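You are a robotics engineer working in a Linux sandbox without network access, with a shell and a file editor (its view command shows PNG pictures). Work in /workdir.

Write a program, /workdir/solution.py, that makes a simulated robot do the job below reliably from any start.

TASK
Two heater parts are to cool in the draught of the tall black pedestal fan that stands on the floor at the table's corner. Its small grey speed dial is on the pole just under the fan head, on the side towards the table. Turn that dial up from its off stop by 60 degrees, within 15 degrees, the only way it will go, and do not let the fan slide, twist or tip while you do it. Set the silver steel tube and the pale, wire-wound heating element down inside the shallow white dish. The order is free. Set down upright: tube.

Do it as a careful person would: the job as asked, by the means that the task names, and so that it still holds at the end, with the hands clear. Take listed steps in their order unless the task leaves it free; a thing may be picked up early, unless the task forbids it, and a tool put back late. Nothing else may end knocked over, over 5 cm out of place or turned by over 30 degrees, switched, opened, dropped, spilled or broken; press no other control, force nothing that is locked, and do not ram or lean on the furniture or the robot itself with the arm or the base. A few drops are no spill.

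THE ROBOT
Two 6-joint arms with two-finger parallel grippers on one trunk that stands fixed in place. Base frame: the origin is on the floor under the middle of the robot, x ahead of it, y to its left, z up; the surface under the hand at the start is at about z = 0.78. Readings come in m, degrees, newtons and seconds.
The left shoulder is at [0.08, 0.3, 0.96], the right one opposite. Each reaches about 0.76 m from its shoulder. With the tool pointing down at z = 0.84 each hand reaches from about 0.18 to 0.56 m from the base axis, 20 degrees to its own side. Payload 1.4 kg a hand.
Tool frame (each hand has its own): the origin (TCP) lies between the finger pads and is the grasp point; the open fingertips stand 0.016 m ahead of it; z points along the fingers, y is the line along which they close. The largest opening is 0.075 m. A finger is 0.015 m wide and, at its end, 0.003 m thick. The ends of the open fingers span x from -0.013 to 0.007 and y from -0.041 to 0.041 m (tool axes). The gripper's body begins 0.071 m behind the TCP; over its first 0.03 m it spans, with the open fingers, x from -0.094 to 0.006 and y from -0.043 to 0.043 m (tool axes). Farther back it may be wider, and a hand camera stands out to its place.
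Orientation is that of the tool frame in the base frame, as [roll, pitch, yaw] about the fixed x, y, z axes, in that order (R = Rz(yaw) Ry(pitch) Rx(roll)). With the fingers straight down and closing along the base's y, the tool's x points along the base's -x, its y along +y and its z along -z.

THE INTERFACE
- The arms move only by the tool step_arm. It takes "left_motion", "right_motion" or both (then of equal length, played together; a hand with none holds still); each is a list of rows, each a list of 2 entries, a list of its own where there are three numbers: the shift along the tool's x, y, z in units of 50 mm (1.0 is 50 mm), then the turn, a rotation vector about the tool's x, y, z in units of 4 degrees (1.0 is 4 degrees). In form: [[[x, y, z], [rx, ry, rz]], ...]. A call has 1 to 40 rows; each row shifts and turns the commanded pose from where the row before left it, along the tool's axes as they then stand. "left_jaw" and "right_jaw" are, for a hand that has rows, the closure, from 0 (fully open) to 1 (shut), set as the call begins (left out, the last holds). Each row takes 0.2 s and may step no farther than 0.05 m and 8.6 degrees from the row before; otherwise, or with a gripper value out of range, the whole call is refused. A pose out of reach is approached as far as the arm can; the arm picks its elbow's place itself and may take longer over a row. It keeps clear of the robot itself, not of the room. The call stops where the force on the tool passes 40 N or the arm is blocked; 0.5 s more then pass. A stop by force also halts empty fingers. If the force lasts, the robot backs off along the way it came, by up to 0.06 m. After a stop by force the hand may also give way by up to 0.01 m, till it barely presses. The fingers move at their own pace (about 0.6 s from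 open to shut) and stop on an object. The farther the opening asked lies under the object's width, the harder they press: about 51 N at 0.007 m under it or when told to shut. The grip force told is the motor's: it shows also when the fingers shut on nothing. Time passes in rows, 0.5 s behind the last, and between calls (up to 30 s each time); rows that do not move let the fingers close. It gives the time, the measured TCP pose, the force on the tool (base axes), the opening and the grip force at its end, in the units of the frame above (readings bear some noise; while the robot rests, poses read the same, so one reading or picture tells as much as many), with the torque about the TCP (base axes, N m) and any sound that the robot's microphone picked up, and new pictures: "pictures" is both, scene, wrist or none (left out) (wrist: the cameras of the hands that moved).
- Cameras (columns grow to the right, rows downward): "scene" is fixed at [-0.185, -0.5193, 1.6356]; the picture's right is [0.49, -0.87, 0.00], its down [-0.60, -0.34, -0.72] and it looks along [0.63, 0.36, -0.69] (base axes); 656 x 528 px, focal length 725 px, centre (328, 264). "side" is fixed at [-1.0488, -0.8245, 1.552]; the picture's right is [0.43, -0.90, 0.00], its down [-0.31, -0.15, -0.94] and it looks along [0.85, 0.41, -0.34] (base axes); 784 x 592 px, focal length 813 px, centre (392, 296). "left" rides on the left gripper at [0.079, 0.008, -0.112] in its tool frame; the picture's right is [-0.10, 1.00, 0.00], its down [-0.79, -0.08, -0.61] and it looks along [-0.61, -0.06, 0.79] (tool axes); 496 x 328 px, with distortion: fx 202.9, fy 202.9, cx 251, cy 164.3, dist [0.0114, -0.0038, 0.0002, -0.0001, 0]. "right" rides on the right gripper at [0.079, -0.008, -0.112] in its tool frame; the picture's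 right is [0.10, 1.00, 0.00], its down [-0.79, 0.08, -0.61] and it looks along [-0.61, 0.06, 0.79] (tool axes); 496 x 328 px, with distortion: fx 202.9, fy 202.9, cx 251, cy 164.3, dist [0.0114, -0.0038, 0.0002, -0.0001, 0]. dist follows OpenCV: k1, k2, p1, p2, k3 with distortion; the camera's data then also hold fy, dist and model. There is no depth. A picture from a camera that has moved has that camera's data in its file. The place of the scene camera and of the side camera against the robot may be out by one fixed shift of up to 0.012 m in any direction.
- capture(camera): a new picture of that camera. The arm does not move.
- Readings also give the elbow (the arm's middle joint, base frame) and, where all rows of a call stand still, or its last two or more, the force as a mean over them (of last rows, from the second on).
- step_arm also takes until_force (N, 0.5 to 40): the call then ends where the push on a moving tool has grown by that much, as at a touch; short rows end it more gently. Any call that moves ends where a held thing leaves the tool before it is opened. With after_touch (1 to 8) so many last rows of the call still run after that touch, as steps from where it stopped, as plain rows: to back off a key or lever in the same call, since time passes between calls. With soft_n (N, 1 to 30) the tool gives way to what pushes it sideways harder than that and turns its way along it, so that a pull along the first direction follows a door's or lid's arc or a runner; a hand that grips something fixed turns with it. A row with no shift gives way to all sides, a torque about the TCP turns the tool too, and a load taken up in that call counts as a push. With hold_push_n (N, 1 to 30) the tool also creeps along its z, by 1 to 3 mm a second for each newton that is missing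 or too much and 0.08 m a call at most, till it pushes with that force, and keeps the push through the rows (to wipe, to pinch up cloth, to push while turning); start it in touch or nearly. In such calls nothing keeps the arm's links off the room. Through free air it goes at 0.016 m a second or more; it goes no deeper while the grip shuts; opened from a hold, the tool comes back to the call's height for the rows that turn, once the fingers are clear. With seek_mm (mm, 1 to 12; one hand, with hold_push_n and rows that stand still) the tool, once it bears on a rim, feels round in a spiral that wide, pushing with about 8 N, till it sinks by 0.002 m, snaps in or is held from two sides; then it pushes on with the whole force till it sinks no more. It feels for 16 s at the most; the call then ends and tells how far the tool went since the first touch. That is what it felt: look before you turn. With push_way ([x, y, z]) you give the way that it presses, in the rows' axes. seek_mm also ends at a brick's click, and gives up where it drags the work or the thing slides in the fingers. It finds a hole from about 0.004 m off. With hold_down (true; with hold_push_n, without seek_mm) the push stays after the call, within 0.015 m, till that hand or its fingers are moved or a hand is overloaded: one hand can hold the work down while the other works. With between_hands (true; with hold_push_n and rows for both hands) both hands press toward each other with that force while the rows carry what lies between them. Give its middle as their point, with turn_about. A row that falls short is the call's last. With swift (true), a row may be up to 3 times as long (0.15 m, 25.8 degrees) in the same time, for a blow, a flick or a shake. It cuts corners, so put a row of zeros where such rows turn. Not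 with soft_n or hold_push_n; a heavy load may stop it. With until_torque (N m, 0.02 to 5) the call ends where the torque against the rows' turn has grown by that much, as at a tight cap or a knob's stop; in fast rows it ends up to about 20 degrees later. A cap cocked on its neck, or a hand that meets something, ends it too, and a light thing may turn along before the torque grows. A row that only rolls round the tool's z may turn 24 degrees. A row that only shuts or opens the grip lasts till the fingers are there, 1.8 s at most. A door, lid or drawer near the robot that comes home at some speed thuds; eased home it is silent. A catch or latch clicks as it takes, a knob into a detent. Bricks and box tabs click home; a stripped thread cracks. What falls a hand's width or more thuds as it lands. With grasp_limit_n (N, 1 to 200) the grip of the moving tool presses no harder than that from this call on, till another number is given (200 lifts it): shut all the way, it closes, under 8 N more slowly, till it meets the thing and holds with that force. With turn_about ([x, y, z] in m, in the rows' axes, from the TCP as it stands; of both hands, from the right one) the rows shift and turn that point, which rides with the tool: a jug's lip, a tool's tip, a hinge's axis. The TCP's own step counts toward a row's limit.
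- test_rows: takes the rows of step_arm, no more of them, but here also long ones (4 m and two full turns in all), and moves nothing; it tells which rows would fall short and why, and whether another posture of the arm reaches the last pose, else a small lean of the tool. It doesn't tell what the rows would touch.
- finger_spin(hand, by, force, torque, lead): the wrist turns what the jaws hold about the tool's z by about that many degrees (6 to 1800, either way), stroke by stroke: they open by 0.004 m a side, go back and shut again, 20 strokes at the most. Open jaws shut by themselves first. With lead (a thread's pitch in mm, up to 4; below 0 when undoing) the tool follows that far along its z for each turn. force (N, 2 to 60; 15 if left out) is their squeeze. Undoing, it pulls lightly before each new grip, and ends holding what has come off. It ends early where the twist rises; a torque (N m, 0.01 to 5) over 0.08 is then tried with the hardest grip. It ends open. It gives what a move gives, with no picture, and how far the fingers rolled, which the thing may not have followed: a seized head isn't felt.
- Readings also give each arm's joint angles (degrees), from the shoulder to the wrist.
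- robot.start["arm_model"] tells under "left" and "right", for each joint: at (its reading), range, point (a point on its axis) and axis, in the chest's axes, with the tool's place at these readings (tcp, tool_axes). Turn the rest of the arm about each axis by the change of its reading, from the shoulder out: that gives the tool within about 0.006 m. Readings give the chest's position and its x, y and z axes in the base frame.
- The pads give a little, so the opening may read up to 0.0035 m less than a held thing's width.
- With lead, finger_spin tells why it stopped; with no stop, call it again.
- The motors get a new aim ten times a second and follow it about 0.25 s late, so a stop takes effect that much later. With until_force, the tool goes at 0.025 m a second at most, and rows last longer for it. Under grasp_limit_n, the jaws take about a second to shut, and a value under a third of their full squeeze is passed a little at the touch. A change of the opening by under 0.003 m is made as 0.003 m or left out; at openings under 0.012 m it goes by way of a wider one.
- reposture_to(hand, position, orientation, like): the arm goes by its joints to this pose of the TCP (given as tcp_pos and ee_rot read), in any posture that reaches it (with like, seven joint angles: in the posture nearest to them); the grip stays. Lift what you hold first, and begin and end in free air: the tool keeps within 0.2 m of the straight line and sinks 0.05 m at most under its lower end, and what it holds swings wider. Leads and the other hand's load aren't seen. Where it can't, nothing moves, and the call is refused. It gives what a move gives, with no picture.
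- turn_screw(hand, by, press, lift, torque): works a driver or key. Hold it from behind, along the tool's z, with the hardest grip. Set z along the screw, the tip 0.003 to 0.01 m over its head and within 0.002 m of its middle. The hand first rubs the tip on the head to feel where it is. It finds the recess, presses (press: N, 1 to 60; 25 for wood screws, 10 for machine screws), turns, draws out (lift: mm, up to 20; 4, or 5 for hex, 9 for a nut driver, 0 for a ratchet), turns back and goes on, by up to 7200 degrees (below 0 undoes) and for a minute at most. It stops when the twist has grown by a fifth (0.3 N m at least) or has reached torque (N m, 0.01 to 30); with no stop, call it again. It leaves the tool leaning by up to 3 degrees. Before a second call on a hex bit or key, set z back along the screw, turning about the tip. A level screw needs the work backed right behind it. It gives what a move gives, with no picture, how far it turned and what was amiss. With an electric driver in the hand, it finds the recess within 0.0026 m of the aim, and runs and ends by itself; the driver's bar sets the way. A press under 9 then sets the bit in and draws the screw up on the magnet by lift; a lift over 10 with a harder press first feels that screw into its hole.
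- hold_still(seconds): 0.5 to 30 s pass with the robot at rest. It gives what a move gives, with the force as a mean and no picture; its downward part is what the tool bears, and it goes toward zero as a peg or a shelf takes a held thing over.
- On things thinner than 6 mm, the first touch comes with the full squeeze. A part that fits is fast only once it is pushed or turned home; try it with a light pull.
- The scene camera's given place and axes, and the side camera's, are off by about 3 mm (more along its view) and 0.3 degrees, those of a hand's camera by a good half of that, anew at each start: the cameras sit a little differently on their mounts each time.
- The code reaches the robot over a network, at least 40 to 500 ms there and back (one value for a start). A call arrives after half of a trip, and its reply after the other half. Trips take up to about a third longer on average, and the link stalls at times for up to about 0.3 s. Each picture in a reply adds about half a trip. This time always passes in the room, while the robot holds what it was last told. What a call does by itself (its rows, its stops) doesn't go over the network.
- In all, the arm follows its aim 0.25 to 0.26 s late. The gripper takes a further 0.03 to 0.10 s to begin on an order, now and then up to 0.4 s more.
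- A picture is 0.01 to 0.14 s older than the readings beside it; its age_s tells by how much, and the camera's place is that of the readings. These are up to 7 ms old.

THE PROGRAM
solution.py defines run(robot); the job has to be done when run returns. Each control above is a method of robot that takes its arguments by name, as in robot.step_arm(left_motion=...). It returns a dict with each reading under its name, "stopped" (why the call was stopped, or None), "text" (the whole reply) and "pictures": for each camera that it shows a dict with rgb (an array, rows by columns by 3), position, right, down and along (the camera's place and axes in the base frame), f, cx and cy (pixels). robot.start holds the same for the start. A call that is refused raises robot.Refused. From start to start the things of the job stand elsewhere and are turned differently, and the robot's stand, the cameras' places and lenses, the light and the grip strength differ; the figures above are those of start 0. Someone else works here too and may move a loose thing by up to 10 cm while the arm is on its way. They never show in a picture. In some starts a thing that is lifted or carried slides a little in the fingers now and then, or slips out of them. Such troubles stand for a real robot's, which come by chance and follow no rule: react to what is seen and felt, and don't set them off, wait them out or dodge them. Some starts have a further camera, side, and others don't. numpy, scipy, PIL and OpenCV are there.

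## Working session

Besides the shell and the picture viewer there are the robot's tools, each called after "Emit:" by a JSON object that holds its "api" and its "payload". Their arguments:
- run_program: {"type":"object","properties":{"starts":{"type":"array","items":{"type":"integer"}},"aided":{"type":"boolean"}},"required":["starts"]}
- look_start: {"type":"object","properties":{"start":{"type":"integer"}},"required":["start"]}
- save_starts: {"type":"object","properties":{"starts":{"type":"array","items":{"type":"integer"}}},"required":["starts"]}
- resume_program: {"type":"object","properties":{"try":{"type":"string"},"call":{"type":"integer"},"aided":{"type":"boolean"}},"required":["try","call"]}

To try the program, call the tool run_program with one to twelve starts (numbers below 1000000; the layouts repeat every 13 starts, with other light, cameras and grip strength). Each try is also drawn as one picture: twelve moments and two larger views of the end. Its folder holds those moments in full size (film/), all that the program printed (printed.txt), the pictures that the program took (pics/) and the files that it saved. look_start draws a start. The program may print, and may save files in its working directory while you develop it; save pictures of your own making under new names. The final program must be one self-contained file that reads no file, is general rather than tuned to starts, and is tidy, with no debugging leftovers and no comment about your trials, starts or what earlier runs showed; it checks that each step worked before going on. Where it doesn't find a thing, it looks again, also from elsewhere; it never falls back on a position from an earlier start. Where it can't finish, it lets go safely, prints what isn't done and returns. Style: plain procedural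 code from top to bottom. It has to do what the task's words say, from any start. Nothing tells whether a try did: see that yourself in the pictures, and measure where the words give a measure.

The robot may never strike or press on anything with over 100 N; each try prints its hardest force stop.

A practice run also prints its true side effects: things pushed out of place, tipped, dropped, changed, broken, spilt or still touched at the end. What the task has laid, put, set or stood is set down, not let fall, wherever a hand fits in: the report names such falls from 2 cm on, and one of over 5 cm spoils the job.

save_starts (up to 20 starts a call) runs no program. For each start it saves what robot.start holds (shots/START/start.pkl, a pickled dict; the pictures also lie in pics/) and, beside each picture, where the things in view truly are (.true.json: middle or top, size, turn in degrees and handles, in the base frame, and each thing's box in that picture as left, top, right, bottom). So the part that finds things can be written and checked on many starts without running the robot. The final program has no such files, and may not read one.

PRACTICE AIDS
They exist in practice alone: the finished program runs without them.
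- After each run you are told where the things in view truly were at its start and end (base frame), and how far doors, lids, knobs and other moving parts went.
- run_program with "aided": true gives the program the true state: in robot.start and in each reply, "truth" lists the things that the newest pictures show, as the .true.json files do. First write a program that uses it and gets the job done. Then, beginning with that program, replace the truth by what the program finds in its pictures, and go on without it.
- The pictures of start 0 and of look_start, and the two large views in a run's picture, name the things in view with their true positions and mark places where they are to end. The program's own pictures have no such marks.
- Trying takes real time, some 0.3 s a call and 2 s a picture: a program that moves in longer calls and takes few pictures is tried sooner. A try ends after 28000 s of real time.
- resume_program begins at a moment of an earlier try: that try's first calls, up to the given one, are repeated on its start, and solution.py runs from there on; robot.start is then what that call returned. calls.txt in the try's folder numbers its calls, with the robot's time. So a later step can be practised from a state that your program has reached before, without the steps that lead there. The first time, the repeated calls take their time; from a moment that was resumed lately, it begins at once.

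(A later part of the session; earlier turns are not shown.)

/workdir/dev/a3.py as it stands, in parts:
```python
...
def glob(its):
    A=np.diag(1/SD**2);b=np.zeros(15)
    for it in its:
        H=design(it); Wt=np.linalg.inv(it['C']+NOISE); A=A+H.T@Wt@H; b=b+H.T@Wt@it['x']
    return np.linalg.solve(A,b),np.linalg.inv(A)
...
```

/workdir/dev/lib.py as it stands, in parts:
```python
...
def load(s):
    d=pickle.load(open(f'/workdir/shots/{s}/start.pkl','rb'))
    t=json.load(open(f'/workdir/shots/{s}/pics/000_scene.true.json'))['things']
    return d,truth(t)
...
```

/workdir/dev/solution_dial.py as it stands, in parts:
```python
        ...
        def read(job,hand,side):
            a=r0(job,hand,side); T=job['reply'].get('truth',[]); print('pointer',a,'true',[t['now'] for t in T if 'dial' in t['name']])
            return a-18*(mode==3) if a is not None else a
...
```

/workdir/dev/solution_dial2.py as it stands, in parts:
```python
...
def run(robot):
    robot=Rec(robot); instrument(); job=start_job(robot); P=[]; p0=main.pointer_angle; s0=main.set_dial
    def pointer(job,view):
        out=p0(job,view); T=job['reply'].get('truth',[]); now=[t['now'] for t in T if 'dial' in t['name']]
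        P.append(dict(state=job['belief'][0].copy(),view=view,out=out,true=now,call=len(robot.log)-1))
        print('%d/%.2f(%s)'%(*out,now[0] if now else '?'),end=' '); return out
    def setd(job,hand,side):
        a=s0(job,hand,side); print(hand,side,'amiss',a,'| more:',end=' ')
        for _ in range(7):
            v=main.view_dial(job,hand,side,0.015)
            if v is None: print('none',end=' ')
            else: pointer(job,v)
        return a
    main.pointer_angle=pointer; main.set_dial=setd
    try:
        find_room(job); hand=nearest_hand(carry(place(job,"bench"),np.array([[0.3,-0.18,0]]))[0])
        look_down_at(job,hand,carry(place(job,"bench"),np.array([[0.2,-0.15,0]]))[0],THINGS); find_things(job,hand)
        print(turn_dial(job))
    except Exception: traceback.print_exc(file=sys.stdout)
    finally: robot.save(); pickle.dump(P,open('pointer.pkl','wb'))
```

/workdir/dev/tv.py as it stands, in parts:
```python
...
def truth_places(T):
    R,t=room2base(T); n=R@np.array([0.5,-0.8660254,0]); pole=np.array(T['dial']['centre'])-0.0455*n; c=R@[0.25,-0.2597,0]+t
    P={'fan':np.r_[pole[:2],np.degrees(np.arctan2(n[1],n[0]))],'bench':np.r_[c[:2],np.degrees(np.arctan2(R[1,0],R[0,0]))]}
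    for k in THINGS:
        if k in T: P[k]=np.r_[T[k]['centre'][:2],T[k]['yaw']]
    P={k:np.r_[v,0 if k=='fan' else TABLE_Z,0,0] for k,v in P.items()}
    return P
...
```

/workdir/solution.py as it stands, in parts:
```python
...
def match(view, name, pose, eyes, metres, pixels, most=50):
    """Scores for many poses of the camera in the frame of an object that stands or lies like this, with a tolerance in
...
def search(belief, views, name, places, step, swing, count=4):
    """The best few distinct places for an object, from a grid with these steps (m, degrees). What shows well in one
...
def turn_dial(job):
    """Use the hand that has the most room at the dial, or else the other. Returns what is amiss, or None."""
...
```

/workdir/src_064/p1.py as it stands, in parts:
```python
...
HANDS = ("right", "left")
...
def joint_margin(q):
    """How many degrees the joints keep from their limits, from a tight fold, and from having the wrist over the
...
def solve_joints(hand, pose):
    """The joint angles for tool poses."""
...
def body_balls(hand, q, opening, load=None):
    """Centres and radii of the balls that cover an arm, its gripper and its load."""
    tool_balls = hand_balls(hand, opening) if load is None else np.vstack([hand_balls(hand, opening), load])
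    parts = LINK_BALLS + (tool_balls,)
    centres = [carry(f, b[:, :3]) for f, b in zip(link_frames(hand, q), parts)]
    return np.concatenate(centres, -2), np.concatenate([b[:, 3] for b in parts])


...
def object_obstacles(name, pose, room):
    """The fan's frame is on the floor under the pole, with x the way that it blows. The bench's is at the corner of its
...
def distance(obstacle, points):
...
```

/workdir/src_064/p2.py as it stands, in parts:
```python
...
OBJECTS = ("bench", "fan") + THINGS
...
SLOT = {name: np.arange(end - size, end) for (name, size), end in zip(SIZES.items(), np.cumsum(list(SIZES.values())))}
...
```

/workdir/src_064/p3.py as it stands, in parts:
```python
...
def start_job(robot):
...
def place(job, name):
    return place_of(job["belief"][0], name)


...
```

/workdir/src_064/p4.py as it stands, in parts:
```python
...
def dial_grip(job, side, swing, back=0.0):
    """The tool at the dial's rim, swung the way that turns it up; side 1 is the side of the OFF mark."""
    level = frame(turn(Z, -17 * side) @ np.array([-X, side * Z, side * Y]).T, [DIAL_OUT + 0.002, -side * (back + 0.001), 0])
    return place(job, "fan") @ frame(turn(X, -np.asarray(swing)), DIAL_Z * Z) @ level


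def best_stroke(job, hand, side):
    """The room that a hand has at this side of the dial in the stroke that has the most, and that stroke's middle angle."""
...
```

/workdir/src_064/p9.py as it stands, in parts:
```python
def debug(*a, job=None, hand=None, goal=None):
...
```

Emit:
{"api": "resume_program", "payload": {"try": "064_start138", "call": 92}}

```text
start 138: the program ran to its end; ended at 258 s after 0 calls; force stops 0; side effects: fan second speed is still touched; picture: runs/067_start138/film.png
truly, at the start (base frame, m): second line fan speed dial middle [0.673, 0.16, 0.955], turned to 0.0 degrees (shut 0.0, open 180.0); returned heating element middle [0.357, -0.251, 0.795], turned -175.0 degrees; counting dish top [0.61, -0.414, 0.784], turned 179.0 degrees; sample heater tube middle [0.386, -0.435, 0.827], turned -140.0 degrees; counting dish middle [0.61, -0.414, 0.797], turned 179.0 degrees
truly, at the end (base frame, m): second line fan speed dial middle [0.673, 0.16, 0.955], turned to 38.7 degrees (shut 0.0, open 180.0); returned heating element middle [0.585, -0.417, 0.799], turned 131.0 degrees; counting dish top [0.608, -0.417, 0.784], turned 179.0 degrees; sample heater tube middle [0.658, -0.394, 0.831], turned -50.0 degrees; second line fan head middle [0.741, 0.042, 1.168], turned to 0.5 degrees (shut -12.0, open 16.0); second line fan rotor middle [0.75, 0.025, 1.168], turned to 65526.4 degrees (shut 0.0, open 360.0)
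truly, parts that move: second line fan speed dial turns from 0 (shut) to 180 (open) degrees: 0 at the start, 0 to 38.9 on the way, 38.7 at the end; second line fan head turns from -12 (shut) to 16 (open) degrees: 0.5 at the start, 0.5 to 0.5 on the way, 0.5 at the end; second line fan rotor turns from 0 (shut) to 360 (open) degrees: 54223.9 at the start, 54223.9 to 65526.4 on the way, 65526.4 at the end
{'stopped': None, 't': 258.0, 'right_tcp_pos': [0.6785, 0.1474, 0.9584], 'right_ee_rot': [78.6, -5.9, 104.5], 'right_contact_force': [-1.2, -1.6, 0.1], 'right_mean force': [-1.24, -0.92, 0.09], 'right_ft_torque': [0.04, -0.03, 0.05], 'right_width': 0.026, 'right_finger_force': 45.4, 'right_joint angles': [38.0, 86.1, 0.0, 34.3, -42.9, 114.2, 90.9]}
```

Emit:
{"api": "resume_program", "payload": {"try": "064_start138", "call": 93}}

```text
start 138: the program ran to its end; ended at 260 s after 0 calls; force stops 0; side effects: fan second speed is still touched; picture: runs/068_start138/film.png
truly, at the start (base frame, m): second line fan speed dial middle [0.673, 0.16, 0.955], turned to 0.0 degrees (shut 0.0, open 180.0); returned heating element middle [0.357, -0.251, 0.795], turned -175.0 degrees; counting dish top [0.61, -0.414, 0.784], turned 179.0 degrees; sample heater tube middle [0.386, -0.435, 0.827], turned -140.0 degrees; counting dish middle [0.61, -0.414, 0.797], turned 179.0 degrees
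truly, at the end (base frame, m): second line fan speed dial middle [0.673, 0.16, 0.955], turned to 38.1 degrees (shut 0.0, open 180.0); returned heating element middle [0.585, -0.417, 0.799], turned 131.0 degrees; counting dish top [0.608, -0.417, 0.784], turned 179.0 degrees; sample heater tube middle [0.658, -0.394, 0.831], turned -50.0 degrees; second line fan head middle [0.741, 0.042, 1.168], turned to 0.5 degrees (shut -12.0, open 16.0); second line fan rotor middle [0.75, 0.025, 1.168], turned to 72538.9 degrees (shut 0.0, open 360.0)
truly, parts that move: second line fan speed dial turns from 0 (shut) to 180 (open) degrees: 0 at the start, 0 to 38.9 on the way, 38.1 at the end; second line fan head turns from -12 (shut) to 16 (open) degrees: 0.5 at the start, 0.5 to 0.5 on the way, 0.5 at the end; second line fan rotor turns from 0 (shut) to 360 (open) degrees: 54223.9 at the start, 54223.9 to 72538.9 on the way, 72538.9 at the end
{'stopped': None, 't': 259.7, 'right_tcp_pos': [0.6805, 0.1456, 0.9586], 'right_ee_rot': [79.5, -6.5, 103.1], 'right_contact_force': [-5.5, -4.1, -2.9], 'right_ft_torque': [0.01, -0.11, 0.18], 'right_width': 0.024, 'right_finger_force': 43.8, 'right_joint angles': [38.1, 85.9, 0.0, 34.1, -41.6, 115.7, 91.5]}
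```

Emit:
{"api": "resume_program", "payload": {"try": "064_start138", "call": 94}}

```text
start 138: the program ran to its end; ended at 262 s after 0 calls; force stops 0; side effects: none; picture: runs/069_start138/film.png
truly, at the start (base frame, m): second line fan speed dial middle [0.673, 0.16, 0.955], turned to 0.0 degrees (shut 0.0, open 180.0); returned heating element middle [0.357, -0.251, 0.795], turned -175.0 degrees; counting dish top [0.61, -0.414, 0.784], turned 179.0 degrees; sample heater tube middle [0.386, -0.435, 0.827], turned -140.0 degrees; counting dish middle [0.61, -0.414, 0.797], turned 179.0 degrees
truly, at the end (base frame, m): second line fan speed dial middle [0.673, 0.16, 0.955], turned to 42.7 degrees (shut 0.0, open 180.0); returned heating element middle [0.585, -0.417, 0.799], turned 131.0 degrees; counting dish top [0.608, -0.417, 0.784], turned 179.0 degrees; sample heater tube middle [0.658, -0.394, 0.831], turned -50.0 degrees; second line fan head middle [0.741, 0.042, 1.168], turned to 0.6 degrees (shut -12.0, open 16.0); second line fan rotor middle [0.75, 0.025, 1.168], turned to 81201.4 degrees (shut 0.0, open 360.0)
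truly, parts that move: second line fan speed dial turns from 0 (shut) to 180 (open) degrees: 0 at the start, 0 to 42.7 on the way, 42.7 at the end; second line fan head turns from -12 (shut) to 16 (open) degrees: 0.5 at the start, 0.5 to 0.6 on the way, 0.6 at the end; second line fan rotor turns from 0 (shut) to 360 (open) degrees: 54223.9 at the start, 54223.9 to 81201.4 on the way, 81201.4 at the end
{'stopped': 'stopped in row 2 (right hand): the held thing left the tool; the commanded pose is now the measured one', 't': 261.8, 'right_tcp_pos': [0.6874, 0.1404, 0.9595], 'right_ee_rot': [84.5, -4.4, 101.4], 'right_contact_force': [-0.6, -1.3, 0.6], 'right_ft_torque': [-0.02, -0.03, -0.04], 'right_width': 0.0, 'right_finger_force': 18.2, 'right_joint angles': [37.7, 81.8, 0.0, 37.1, -34.9, 116.6, 91.6]}
```

```bash
cd /workdir; cp final_064.py solution.py
```

```text
(no output)
```

```bash
cd /workdir/dev; sed -n '/^def start_job/,/^def surroundings/p;/^def reach_margin/,/^def leeway/p;/^def joint_margin/,/^def /p;/^JOINT/p' main.py; ls ../shots | tr '\n' ' '; sed -n 1,40p lib.py
```

```text
JOINT_LOW = np.array([-145, -88, 14, -88, -88, -118.0])
JOINT_HIGH = np.array([145, 118, 175, 88, 88, 118.0])
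def joint_margin(q):
    """How many degrees the joints keep from their limits, from a tight fold, and from having the wrist over the
    shoulder, where the arm would swing round (below 0: out of reach)."""
    upper, fore, wrist = np.moveaxis(np.radians(np.cumsum(q[..., 1:4], -1)), -1, 0)
    out = UPPER_ARM * np.sin(upper) + FOREARM * np.sin(fore) - FOREARM_OFFSET * np.cos(fore) + WRIST_LINK * np.sin(wrist)
    fold = np.maximum(q[..., 1] + 15, 140 - q[..., 2])
    return np.min([np.minimum(q - JOINT_LOW, JOINT_HIGH - q).min(-1), fold, 400 * (out - 0.06)], 0)


def solve_joints(hand, pose):
def start_job(robot):
    reply = robot.start
    return {"robot": robot, "reply": reply, "belief": first_belief(reply), "known": [], "expected": THINGS,
            "held": None, "grip": None, "set down": set(), "fallen": set(), "clicked": False,
            "rng": np.random.default_rng(0), "command": {hand: read_pose(reply, hand) for hand in HANDS},
            "lean": {hand: np.zeros(6) for hand in HANDS},
            "looked": {hand: solve_joints(hand, read_pose(reply, hand)) for hand in HANDS}}


def place(job, name):
    return place_of(job["belief"][0], name)


def missing(job):
    return [name for name in job["expected"] if name not in job["known"]]


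def forget(job, name):
    job["known"] = [other for other in job["known"] if other != name]


def joints_read(job, hand):
    return solve_joints(hand, read_pose(job["reply"], hand))


def tool_pose(job, hand):
    return true_pose(job["belief"][0], hand, read_pose(job["reply"], hand))


def opening_of(job, hand):
    return job["reply"][hand + "_width"]


def load_of(job, slide=0.0):
    """Balls in the tool frame that cover the held part, also if it should slide down so far in the fingers."""
    if job["held"] is None:
        return None
    balls = np.vstack([thing_balls(job["held"]) - [0, 0, drop, 0] for drop in {0, slide}])
    return np.c_[carry(inverse(job["grip"]), balls[:, :3]), balls[:, 3]]


def own_body(job, hand):
    other = HANDS[hand == "right"]
    return [DECK, MAST] + arm_obstacles(other, joints_read(job, other), 0.03)


def surroundings(job, hand, room):
def reach_margin(job, hand, poses):
    """The joints at these poses, and by how many degrees they keep within reach; one less for each missing mm."""
    q = solve_joints(hand, poses)
    margin = np.minimum(joint_margin(q), joint_margin(reading_joints(job["belief"][0], hand, poses)))
    return q, margin - 1000 * apart(link_frames(hand, q)[3], poses)[0]


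def leeway(job, hand, poses, opening, apart_from=None):
0 1 10 11 12 13 14 15 16 17 18 19 2 3 4 46 5 6 7 8 9 import pickle, json, numpy as np, cv2
def load(s):
    d=pickle.load(open(f'/workdir/shots/{s}/start.pkl','rb'))
    t=json.load(open(f'/workdir/shots/{s}/pics/000_scene.true.json'))['things']
    return d,truth(t)
def truth(t):
    T={}
    for x in t:
        n=x['name']
        if 'dial' in n: T['dial']=x
        elif 'element' in n: T['element']=x
        elif 'tube' in n: T['tube']=x
        elif 'dish' in n and 'centre' in x: T['dish']=x
    return T
def Rz(a):
    c,s=np.cos(a),np.sin(a); return np.array([[c,-s,0],[s,c,0],[0,0,1.]])
def room2base(T):
    a=T['dial']['axis']; ang=np.round(np.degrees(np.arctan2(a[1],a[0]))/15)*15-120
    R=Rz(np.radians(ang)); t=np.array(T['dial']['centre'])-R@np.array([0.623,0.11,0.955])
    return R,t
def camR(p): return np.array([p['right'],p['down'],p['along']],float)
def proj(p,P):
    q=(np.asarray(P,float)-np.array(p['position']))@camR(p).T
    x=q[...,0]/q[...,2]; y=q[...,1]/q[...,2]
    if 'dist' in p:
        k1,k2,p1,p2,k3=p['dist']; r=x*x+y*y; g=1+k1*r+k2*r*r+k3*r**3
        x,y=x*g+2*p1*x*y+p2*(r+2*x*x),y*g+p1*(r+2*y*y)+2*p2*x*y
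    return np.stack([p['f']*x+p['cx'],p.get('fy',p['f'])*y+p['cy']],-1)
def ray(p,uv):
    uv=np.asarray(uv,float); x=(uv[...,0]-p['cx'])/p['f']; y=(uv[...,1]-p['cy'])/p.get('fy',p['f'])
    if 'dist' in p:
        k1,k2=p['dist'][:2]; x0,y0=x,y
        for _ in range(4):
            r=x*x+y*y; g=1+k1*r+k2*r*r; x,y=x0/g,y0/g
    d=np.stack([x,y,np.ones_like(x)],-1)@camR(p); return d/np.linalg.norm(d,axis=-1,keepdims=True)
def onz(p,uv,z):
    d=ray(p,uv); o=np.array(p['position']); return o+d*((z-o[2])/d[...,2])[...,None]
def tri(rays):
    A=np.zeros((3,3));b=np.zeros(3)
    for o,d in rays:
```

```bash
cd /workdir/dev; cat > dr1.py <<'E'
from tv import *
class R: pass
def job_for(s):
    d,T=load(s); r=R(); r.start=d; job=start_job(r)
    for k,v in truth_places(T).items(): job['belief'][0][SLOT[k]]=v
    job['known']=list(OBJECTS); return job,T
if __name__=='__main__':
  sw=np.arange(-25,26,5.)
  for s in range(13):
    job,T=job_for(s)
    print(s,T['dial']['centre'][:2],[(h[0],sd,round(1000*float(b[0])),float(b[1])) for h in HANDS for sd in (1,-1) for b in [best_stroke(job,h,sd)] if b[0]>-.1])
    room,h,sd=max((best_stroke(job,h,sd)[0],h,sd) for h in HANDS for sd in (1,-1))
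    q=solve_joints(h,dial_grip(job,sd,sw)); c,rad=body_balls(h,q,0.03)
    obs=object_obstacles('fan',place(job,'fan'),0)
    for nm,o in zip(('pole','box','motor','cage'),obs):
        d=distance(o,c)-rad
        if d.min()<0.03: print('   ',h,nm,(d.min(1)*1000).round().astype(int),d.argmin(1))
    print('    margin',joint_margin(q).round())
E
python dr1.py
```

```text
0 [0.623, 0.11] [('r', 1, 7, 0.0), ('l', 1, 5, 2.5)]
    right pole [22 23 24 24 25 25 25 24 24 23 22] [34 34 34 33 33 33 55 55 56 56 56]
    right box [2 4 4 6 6 7 6 6 4 4 2] [36 35 35 35 34 56 56 57 57 57 58]
    right cage [23 18 14 13 11 10  8  6  5  3  2] [51 51 51 51 51 51 51 51 51 51 51]
    margin [ 9. 13. 18. 24. 29. 28. 27. 26. 26. 25. 24.]
1 [0.573, 0.01] [('r', 1, 5, 7.5), ('l', 1, 4, 2.5)]
    right pole [22 23 24 24 25 25 25 24 24 23 22] [34 34 34 33 33 55 55 55 56 56 56]
    right box [2 4 4 6 6 7 6 6 4 4 2] [36 35 35 35 34 34 56 57 57 57 58]
    right cage [23 18 14 13 11 10  8  6  5  3  2] [51 51 51 51 51 51 51 51 51 51 51]
    margin [-13.  -8.  -1.   6.  13.  22.  28.  28.  28.  27.  27.]
2 [0.573, 0.11] [('r', 1, 6, 5.0), ('l', 1, 4, 5.0)]
    right pole [22 23 24 24 25 25 25 24 24 23 22] [34 34 34 33 33 33 55 55 56 56 56]
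    right box [2 4 4 6 6 7 6 6 4 4 2] [36 35 35 35 34 56 56 57 57 57 58]
    right cage [23 18 14 13 11 10  8  6  5  3  2] [51 51 51 51 51 51 51 51 51 51 51]
    margin [-2.  3.  9. 16. 24. 28. 27. 26. 25. 24. 23.]
3 [0.623, 0.16] [('r', 1, -22, 5.0), ('l', 1, 6, 2.5)]
    left pole [22 23 24 24 25 25 25 24 24 23 22] [34 34 34 33 33 33 55 55 56 56 56]
    left box [2 4 4 6 6 7 6 6 4 4 2] [36 35 35 35 34 34 56 57 57 57 58]
    left cage [23 18 14 13 11 10  8  6  5  3  2] [51 51 51 51 51 51 51 51 51 51 51]
    margin [-10.  -4.   3.  11.  19.  28.  34.  39.  44.  49.  53.]
4 [0.623, 0.06] [('r', 1, 7, 2.5), ('l', 1, 5, 2.5)]
    right pole [22 23 24 24 25 25 25 24 24 23 22] [34 34 34 33 33 55 55 55 56 56 56]
    right box [2 4 4 6 6 7 6 6 4 4 2] [36 35 35 35 34 34 56 57 57 57 58]
    right cage [23 18 14 13 11 10  8  6  5  3  2] [51 51 51 51 51 51 51 51 51 51 51]
    margin [ 2.  6. 12. 19. 26. 28. 28. 27. 27. 27. 26.]
5 [0.773, 0.31] [('l', 1, 8, 0.0)]
    left pole [22 23 24 24 25 25 25 24 24 23 22] [34 34 34 33 33 55 55 55 56 56 56]
    left box [2 4 4 6 6 7 6 6 4 4 2] [36 35 35 35 34 34 56 57 57 57 58]
    left cage [23 18 14 13 11 10  8  6  5  3  2] [51 51 51 51 51 51 51 51 51 51 51]
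    margin [13. 16. 18. 22. 25. 28. 31. 34. 38. 34. 25.]
6 [0.624, -0.469] [('r', 1, 5, 10.0)]
    right pole [22 23 24 24 25 25 25 24 24 23 22] [34 34 34 33 33 33 55 55 56 56 56]
    right box [2 4 4 6 6 7 6 6 4 4 2] [36 35 35 35 34 34 56 57 57 57 58]
    right cage [23 18 14 13 11 10  8  6  5  3  2] [51 51 51 51 51 51 51 51 51 51 51]
    margin [-15.  -9.  -3.   4.  12.  20.  28.  28.  29.  29.  29.]
7 [0.723, 0.16] [('l', 1, 6, 0.0)]
    left pole [22 23 24 24 25 25 25 24 24 23 22] [34 34 34 33 33 33 55 55 56 56 56]
    left box [2 4 4 6 6 7 6 6 4 4 2] [36 35 35 35 34 34 56 57 57 57 58]
    left cage [23 18 14 13 11 10  8  6  5  3  2] [51 51 51 51 51 51 51 51 51 51 51]
    margin [ 5.  9. 13. 18. 23. 28. 33. 38. 43. 40. 32.]
8 [0.673, 0.16] [('r', 1, 2, 2.5), ('l', 1, 6, 0.0)]
    left pole [22 23 24 24 25 25 25 24 24 23 22] [34 34 34 33 33 33 55 55 56 56 56]
    left box [2 4 4 6 6 7 6 6 4 4 2] [36 35 35 35 34 56 56 57 57 57 58]
    left cage [23 18 14 13 11 10  8  6  5  3  2] [51 51 51 51 51 51 51 51 51 51 51]
    margin [ 2.  7. 13. 18. 23. 28. 33. 38. 43. 48. 52.]
9 [0.623, 0.06] [('r', 1, 7, 2.5), ('l', 1, 5, 2.5)]
    right pole [22 23 24 24 25 25 25 24 24 23 22] [34 34 34 33 33 55 55 55 56 56 56]
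    right box [2 4 4 6 6 7 6 6 4 4 2] [36 35 35 35 34 34 56 57 57 57 58]
    right cage [23 18 14 13 11 10  8  6  5  3  2] [51 51 51 51 51 51 51 51 51 51 51]
    margin [ 2.  6. 12. 19. 26. 28. 28. 27. 27. 27. 26.]
10 [0.623, 0.16] [('r', 1, -20, 5.0), ('l', 1, 6, 2.5)]
    left pole [22 23 24 24 25 25 25 24 24 23 22] [34 34 34 33 33 33 55 55 56 56 56]
    left box [2 4 4 6 6 7 6 6 4 4 2] [36 35 35 35 34 34 56 57 57 57 58]
    left cage [23 18 14 13 11 10  8  6  5  3  2] [51 51 51 51 51 51 51 51 51 51 51]
    margin [-10.  -4.   3.  11.  19.  28.  34.  39.  44.  49.  53.]
11 [0.623, 0.06] [('r', 1, 7, 2.5), ('l', 1, 5, 2.5)]
    right pole [22 23 24 24 25 25 25 24 24 23 22] [34 34 34 33 33 55 55 55 56 56 56]
    right box [2 4 4 6 6 7 6 6 4 4 2] [36 35 35 35 34 34 56 57 57 57 58]
    right cage [23 18 14 13 11 10  8  6  5  3  2] [51 51 51 51 51 51 51 51 51 51 51]
    margin [ 2.  6. 12. 19. 26. 28. 28. 27. 27. 27. 26.]
12 [0.773, 0.31] [('l', 1, 8, 0.0)]
    left pole [22 23 24 24 25 25 25 24 24 23 22] [34 34 34 33 33 55 55 55 56 56 56]
    left box [2 4 4 6 6 7 6 6 4 4 2] [36 35 35 35 34 34 56 57 57 57 58]
    left cage [23 18 14 13 11 10  8  6  5  3  2] [51 51 51 51 51 51 51 51 51 51 51]
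    margin [13. 16. 18. 22. 25. 28. 31. 34. 38. 34. 25.]
```

View /workdir/v/s131.png

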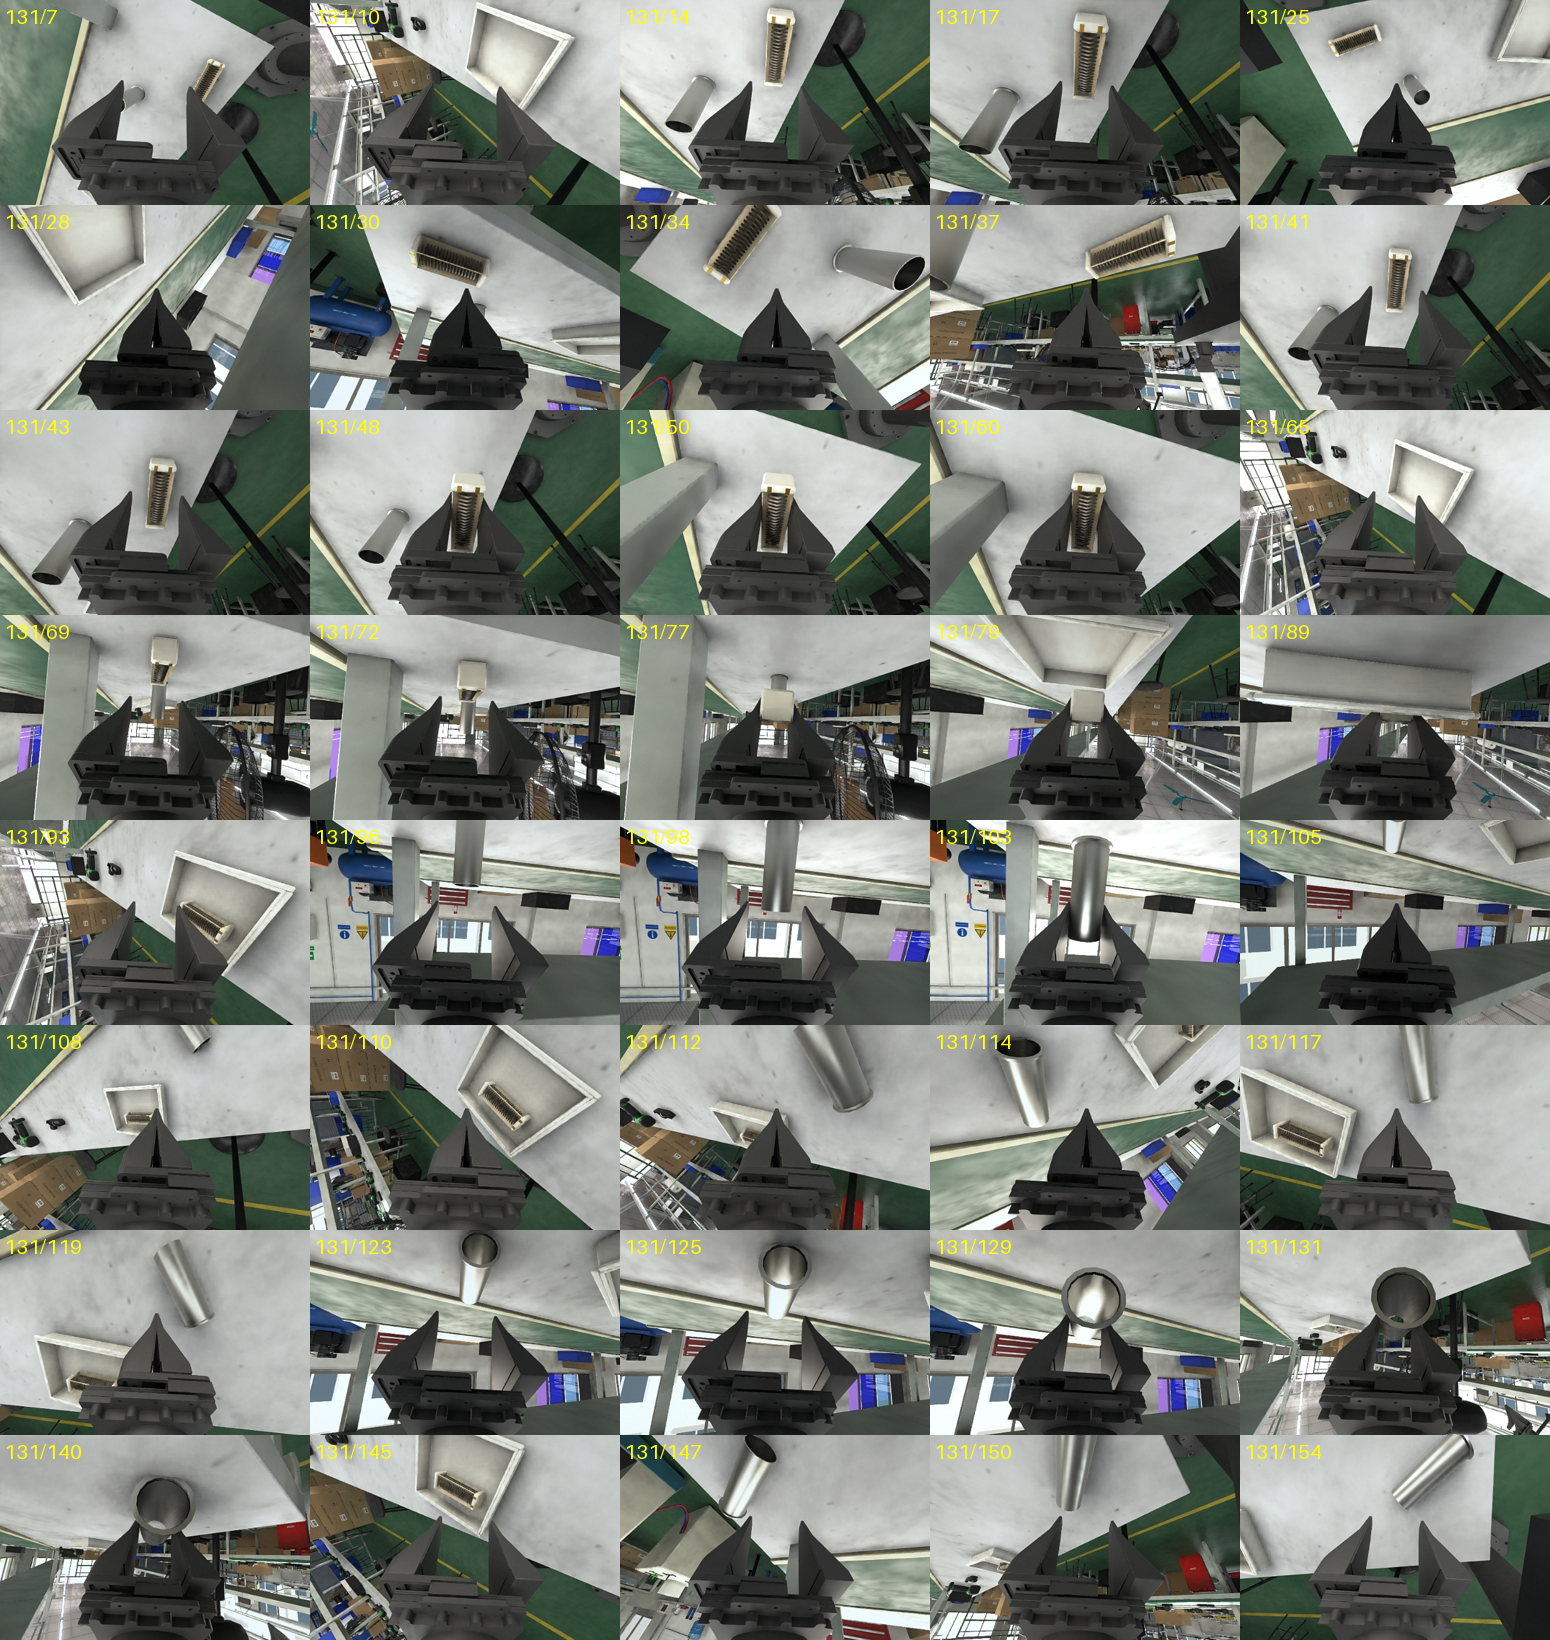

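```bash
cd /workdir/dev; cat > dr2.py <<'E'
import glob,re,sys,numpy as np
for f in sorted(glob.glob(f'../runs/{sys.argv[1]}_*/debug.txt')):
    o=[]
    for l in open(f):
        m=re.match(r'(shut|swung|let|lost) .*?F (\[.*?\]) w (\S+).*?(off \[(.*?)\])?( [\d.]+)?$',l.strip())
        if m:
            off=re.search(r'off \[(.*?)\]',l); off=np.array(off.group(1).split(),float) if off else np.zeros(3)
            o.append('%s %.0fN/%.0fmm'%(m[1][:2],np.linalg.norm(eval(m[2])),np.linalg.norm(off)))
    print(f[-13:-10],' '.join(o))
E
python dr2.py 063; sed -e 's/range(7)/range(0)/' solution_dial2.py > solution_dial3.py; python - <<'E'
s=open('solution_dial3.py').read()
s=s.replace("        print(turn_dial(job))","        print([(h[0],round(1000*float(best_stroke(job,h,1)[0]),1)) for h in HANDS])\n        if os.environ.get('X',1): main.HANDS0=HANDS; b0=main.best_stroke; main.best_stroke=lambda j,h,s:(b0(j,h,s)[0]+0.01*(h=='right'),b0(j,h,s)[1])\n        print(turn_dial(job))")
open('solution_dial3.py','w').write(s)
E
cp solution_dial3.py ../solution.py
```

```text
113 sh 5N/2mm sw 4N/1mm le 3N/1mm sh 4N/1mm sw 2N/1mm le 2N/1mm sh 2N/1mm sw 7N/1mm le 2N/0mm
117 sh 3N/1mm sw 4N/2mm le 3N/5mm sh 1N/2mm sw 2N/1mm le 2N/1mm sh 2N/1mm sw 4N/0mm le 5N/1mm
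118 sh 4N/1mm sw 5N/2mm le 2N/2mm sh 2N/2mm sw 4N/2mm le 3N/1mm sh 3N/1mm sw 5N/2mm le 3N/1mm
119 sh 4N/2mm sw 3N/3mm le 4N/2mm sh 4N/1mm sw 3N/3mm le 4N/2mm sh 4N/1mm sw 5N/2mm le 3N/1mm
122 sh 8N/2mm sw 5N/4mm le 3N/2mm sh 7N/1mm sw 9N/4mm le 3N/2mm sh 2N/3mm sw 1N/4mm le 2N/3mm
123 sh 4N/1mm sw 6N/2mm le 2N/3mm sh 2N/1mm sw 4N/2mm le 2N/2mm sh 2N/1mm sw 7N/2mm le 2N/3mm
124 sh 7N/1mm sw 7N/1mm le 3N/2mm sh 6N/1mm sw 3N/2mm le 4N/1mm sh 5N/1mm sw 7N/3mm le 1N/2mm
128 sh 6N/1mm sw 4N/2mm le 5N/1mm sh 6N/1mm sw 3N/0mm le 3N/1mm sh 6N/2mm sw 13N/2mm le 5N/6mm
```

Emit:
{"api": "run_program", "payload": {"starts": [138,125,112,99], "aided": true}}

```text
start 138: the program ran to its end; ended at 151 s after 51 calls; force stops 0; side effects: none; picture: runs/070_start138/film.png
truly, at the start (base frame, m): second line fan speed dial middle [0.673, 0.16, 0.955], turned to 0.0 degrees (shut 0.0, open 180.0); returned heating element middle [0.357, -0.251, 0.795], turned -175.0 degrees; counting dish top [0.61, -0.414, 0.784], turned 179.0 degrees; sample heater tube middle [0.386, -0.435, 0.827], turned -140.0 degrees; counting dish middle [0.61, -0.414, 0.797], turned 179.0 degrees
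truly, at the end (base frame, m): second line fan speed dial middle [0.673, 0.16, 0.955], turned to 60.4 degrees (shut 0.0, open 180.0); returned heating element middle [0.357, -0.251, 0.795], turned -175.0 degrees; counting dish top [0.61, -0.414, 0.784], turned 179.0 degrees; sample heater tube middle [0.386, -0.435, 0.827], turned -140.0 degrees; counting dish middle [0.61, -0.414, 0.797], turned 179.0 degrees
truly, parts that move: second line fan speed dial turns from 0 (shut) to 180 (open) degrees: 0 at the start, 0 to 60.8 on the way, 60.4 at the end; second line fan head turns from -12 (shut) to 16 (open) degrees: 0.1 at the start, 0.1 to 0.8 on the way, 0.8 at the end; second line fan rotor turns from 0 (shut) to 360 (open) degrees: -0 at the start, -0 to 149340 on the way, 149340 at the end
[('r', 6.5), ('l', 6.1)]
52/0.87(60.6) right 1 amiss None | more: None

start 125: the program ran to its end; ended at 145 s after 47 calls; force stops 0; side effects: none; picture: runs/070_start125/film.png
truly, at the start (base frame, m): second line fan speed dial middle [0.673, 0.16, 0.955], turned to 0.0 degrees (shut 0.0, open 180.0); returned heating element middle [0.357, -0.251, 0.795], turned -175.0 degrees; counting dish top [0.61, -0.414, 0.784], turned 179.0 degrees; sample heater tube middle [0.386, -0.435, 0.827], turned -140.0 degrees; counting dish middle [0.61, -0.414, 0.797], turned 179.0 degrees
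truly, at the end (base frame, m): second line fan speed dial middle [0.673, 0.16, 0.955], turned to 60.3 degrees (shut 0.0, open 180.0); returned heating element middle [0.357, -0.251, 0.795], turned -175.0 degrees; counting dish top [0.61, -0.414, 0.784], turned 179.0 degrees; sample heater tube middle [0.386, -0.435, 0.827], turned -140.0 degrees; counting dish middle [0.61, -0.414, 0.797], turned 179.0 degrees
truly, parts that move: second line fan speed dial turns from 0 (shut) to 180 (open) degrees: 0 at the start, 0 to 60.8 on the way, 60.3 at the end; second line fan head turns from -12 (shut) to 16 (open) degrees: 0.1 at the start, 0.1 to 0.7 on the way, 0.7 at the end; second line fan rotor turns from 0 (shut) to 360 (open) degrees: -0 at the start, -0 to 140471 on the way, 140471 at the end
[('r', 7.2), ('l', 6.0)]
58/0.94(60.6) right 1 amiss None | more: None

start 112: the program ran to its end; ended at 136 s after 45 calls; force stops 0; side effects: none; picture: runs/070_start112/film.png
truly, at the start (base frame, m): second line fan speed dial middle [0.673, 0.16, 0.955], turned to 0.0 degrees (shut 0.0, open 180.0); returned heating element middle [0.357, -0.251, 0.795], turned -175.0 degrees; counting dish top [0.61, -0.414, 0.784], turned 179.0 degrees; sample heater tube middle [0.386, -0.435, 0.827], turned -140.0 degrees; counting dish middle [0.61, -0.414, 0.797], turned 179.0 degrees
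truly, at the end (base frame, m): second line fan speed dial middle [0.673, 0.16, 0.955], turned to 59.7 degrees (shut 0.0, open 180.0); returned heating element middle [0.357, -0.251, 0.795], turned -175.0 degrees; counting dish top [0.61, -0.414, 0.784], turned 179.0 degrees; sample heater tube middle [0.386, -0.435, 0.827], turned -140.0 degrees; counting dish middle [0.61, -0.414, 0.797], turned 179.0 degrees
truly, parts that move: second line fan speed dial turns from 0 (shut) to 180 (open) degrees: 0 at the start, 0 to 59.7 on the way, 59.7 at the end; second line fan head turns from -12 (shut) to 16 (open) degrees: 0.1 at the start, 0.1 to 0.7 on the way, 0.7 at the end; second line fan rotor turns from 0 (shut) to 360 (open) degrees: -0 at the start, -0 to 124507 on the way, 124507 at the end
[('r', 7.2), ('l', 6.0)]
55/0.88(59.5) right 1 amiss None | more: None

start 99: the program ran to its end; ended at 140 s after 45 calls; force stops 0; side effects: none; picture: runs/070_start99/film.png
truly, at the start (base frame, m): second line fan speed dial middle [0.673, 0.16, 0.955], turned to 0.0 degrees (shut 0.0, open 180.0); returned heating element middle [0.357, -0.251, 0.795], turned -175.0 degrees; counting dish top [0.61, -0.414, 0.784], turned 179.0 degrees; sample heater tube middle [0.386, -0.435, 0.827], turned -140.0 degrees; counting dish middle [0.61, -0.414, 0.797], turned 179.0 degrees
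truly, at the end (base frame, m): second line fan speed dial middle [0.673, 0.16, 0.955], turned to 60.3 degrees (shut 0.0, open 180.0); returned heating element middle [0.357, -0.251, 0.795], turned -175.0 degrees; counting dish top [0.61, -0.414, 0.784], turned 179.0 degrees; sample heater tube middle [0.386, -0.435, 0.827], turned -140.0 degrees; counting dish middle [0.61, -0.414, 0.797], turned 179.0 degrees
truly, parts that move: second line fan speed dial turns from 0 (shut) to 180 (open) degrees: 0 at the start, 0 to 60.8 on the way, 60.3 at the end; second line fan head turns from -12 (shut) to 16 (open) degrees: 0.1 at the start, 0.1 to 0.7 on the way, 0.7 at the end; second line fan rotor turns from 0 (shut) to 360 (open) degrees: -0 at the start, -0 to 130942 on the way, 130942 at the end
[('r', 7.3), ('l', 6.0)]
56/0.96(60.6) right 1 amiss None | more: None
```

```bash
cd /workdir; cp final_064.py solution.py; cd dev; python dr2.py 070
```

```text
112 sh 10N/2mm sw 3N/2mm le 5N/2mm sh 8N/1mm sw 2N/1mm le 4N/2mm sh 9N/2mm sw 5N/2mm le 8N/4mm
125 sh 5N/1mm sw 7N/0mm le 7N/2mm sh 1N/1mm sw 3N/2mm le 3N/3mm sh 3N/1mm sw 5N/2mm le 3N/1mm
138 sh 6N/1mm sw 8N/2mm le 1N/2mm sh 4N/3mm sw 13N/1mm le 8N/3mm sh 3N/1mm sw 5N/3mm le 1N/2mm
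t99 sh 8N/1mm sw 6N/1mm le 1N/1mm sh 1N/0mm sw 11N/1mm le 3N/1mm sh 9N/1mm sw 3N/2mm le 3N/2mm
```

```bash
cd /workdir; cmp solution.py final_064.py && echo same; grep -nE "open\(|pickle|debug|truth|/workdir" solution.py | head; head -20 solution.py
```

```text
same
"""Set the tube and the heating element down in the dish, and turn the fan's dial up by 60 degrees.

Edge models of the bench, the fan and the loose things are fitted to the pictures together with the errors of the arms
and the cameras. Every move is planned round what has been found, and every step is checked by sight or by feel.
"""
import numpy as np
import cv2
from scipy.sparse import csr_matrix
from scipy.sparse.csgraph import dijkstra
from scipy.spatial import cKDTree
from scipy.spatial.transform import Rotation

# ---------------------------------------------------------------- geometry

X, Y, Z = np.eye(3)
TABLE_Z = 0.78


def turn(axis, angle):
    """Rotation matrices about a unit axis; the angle (degrees) may be an array."""
```

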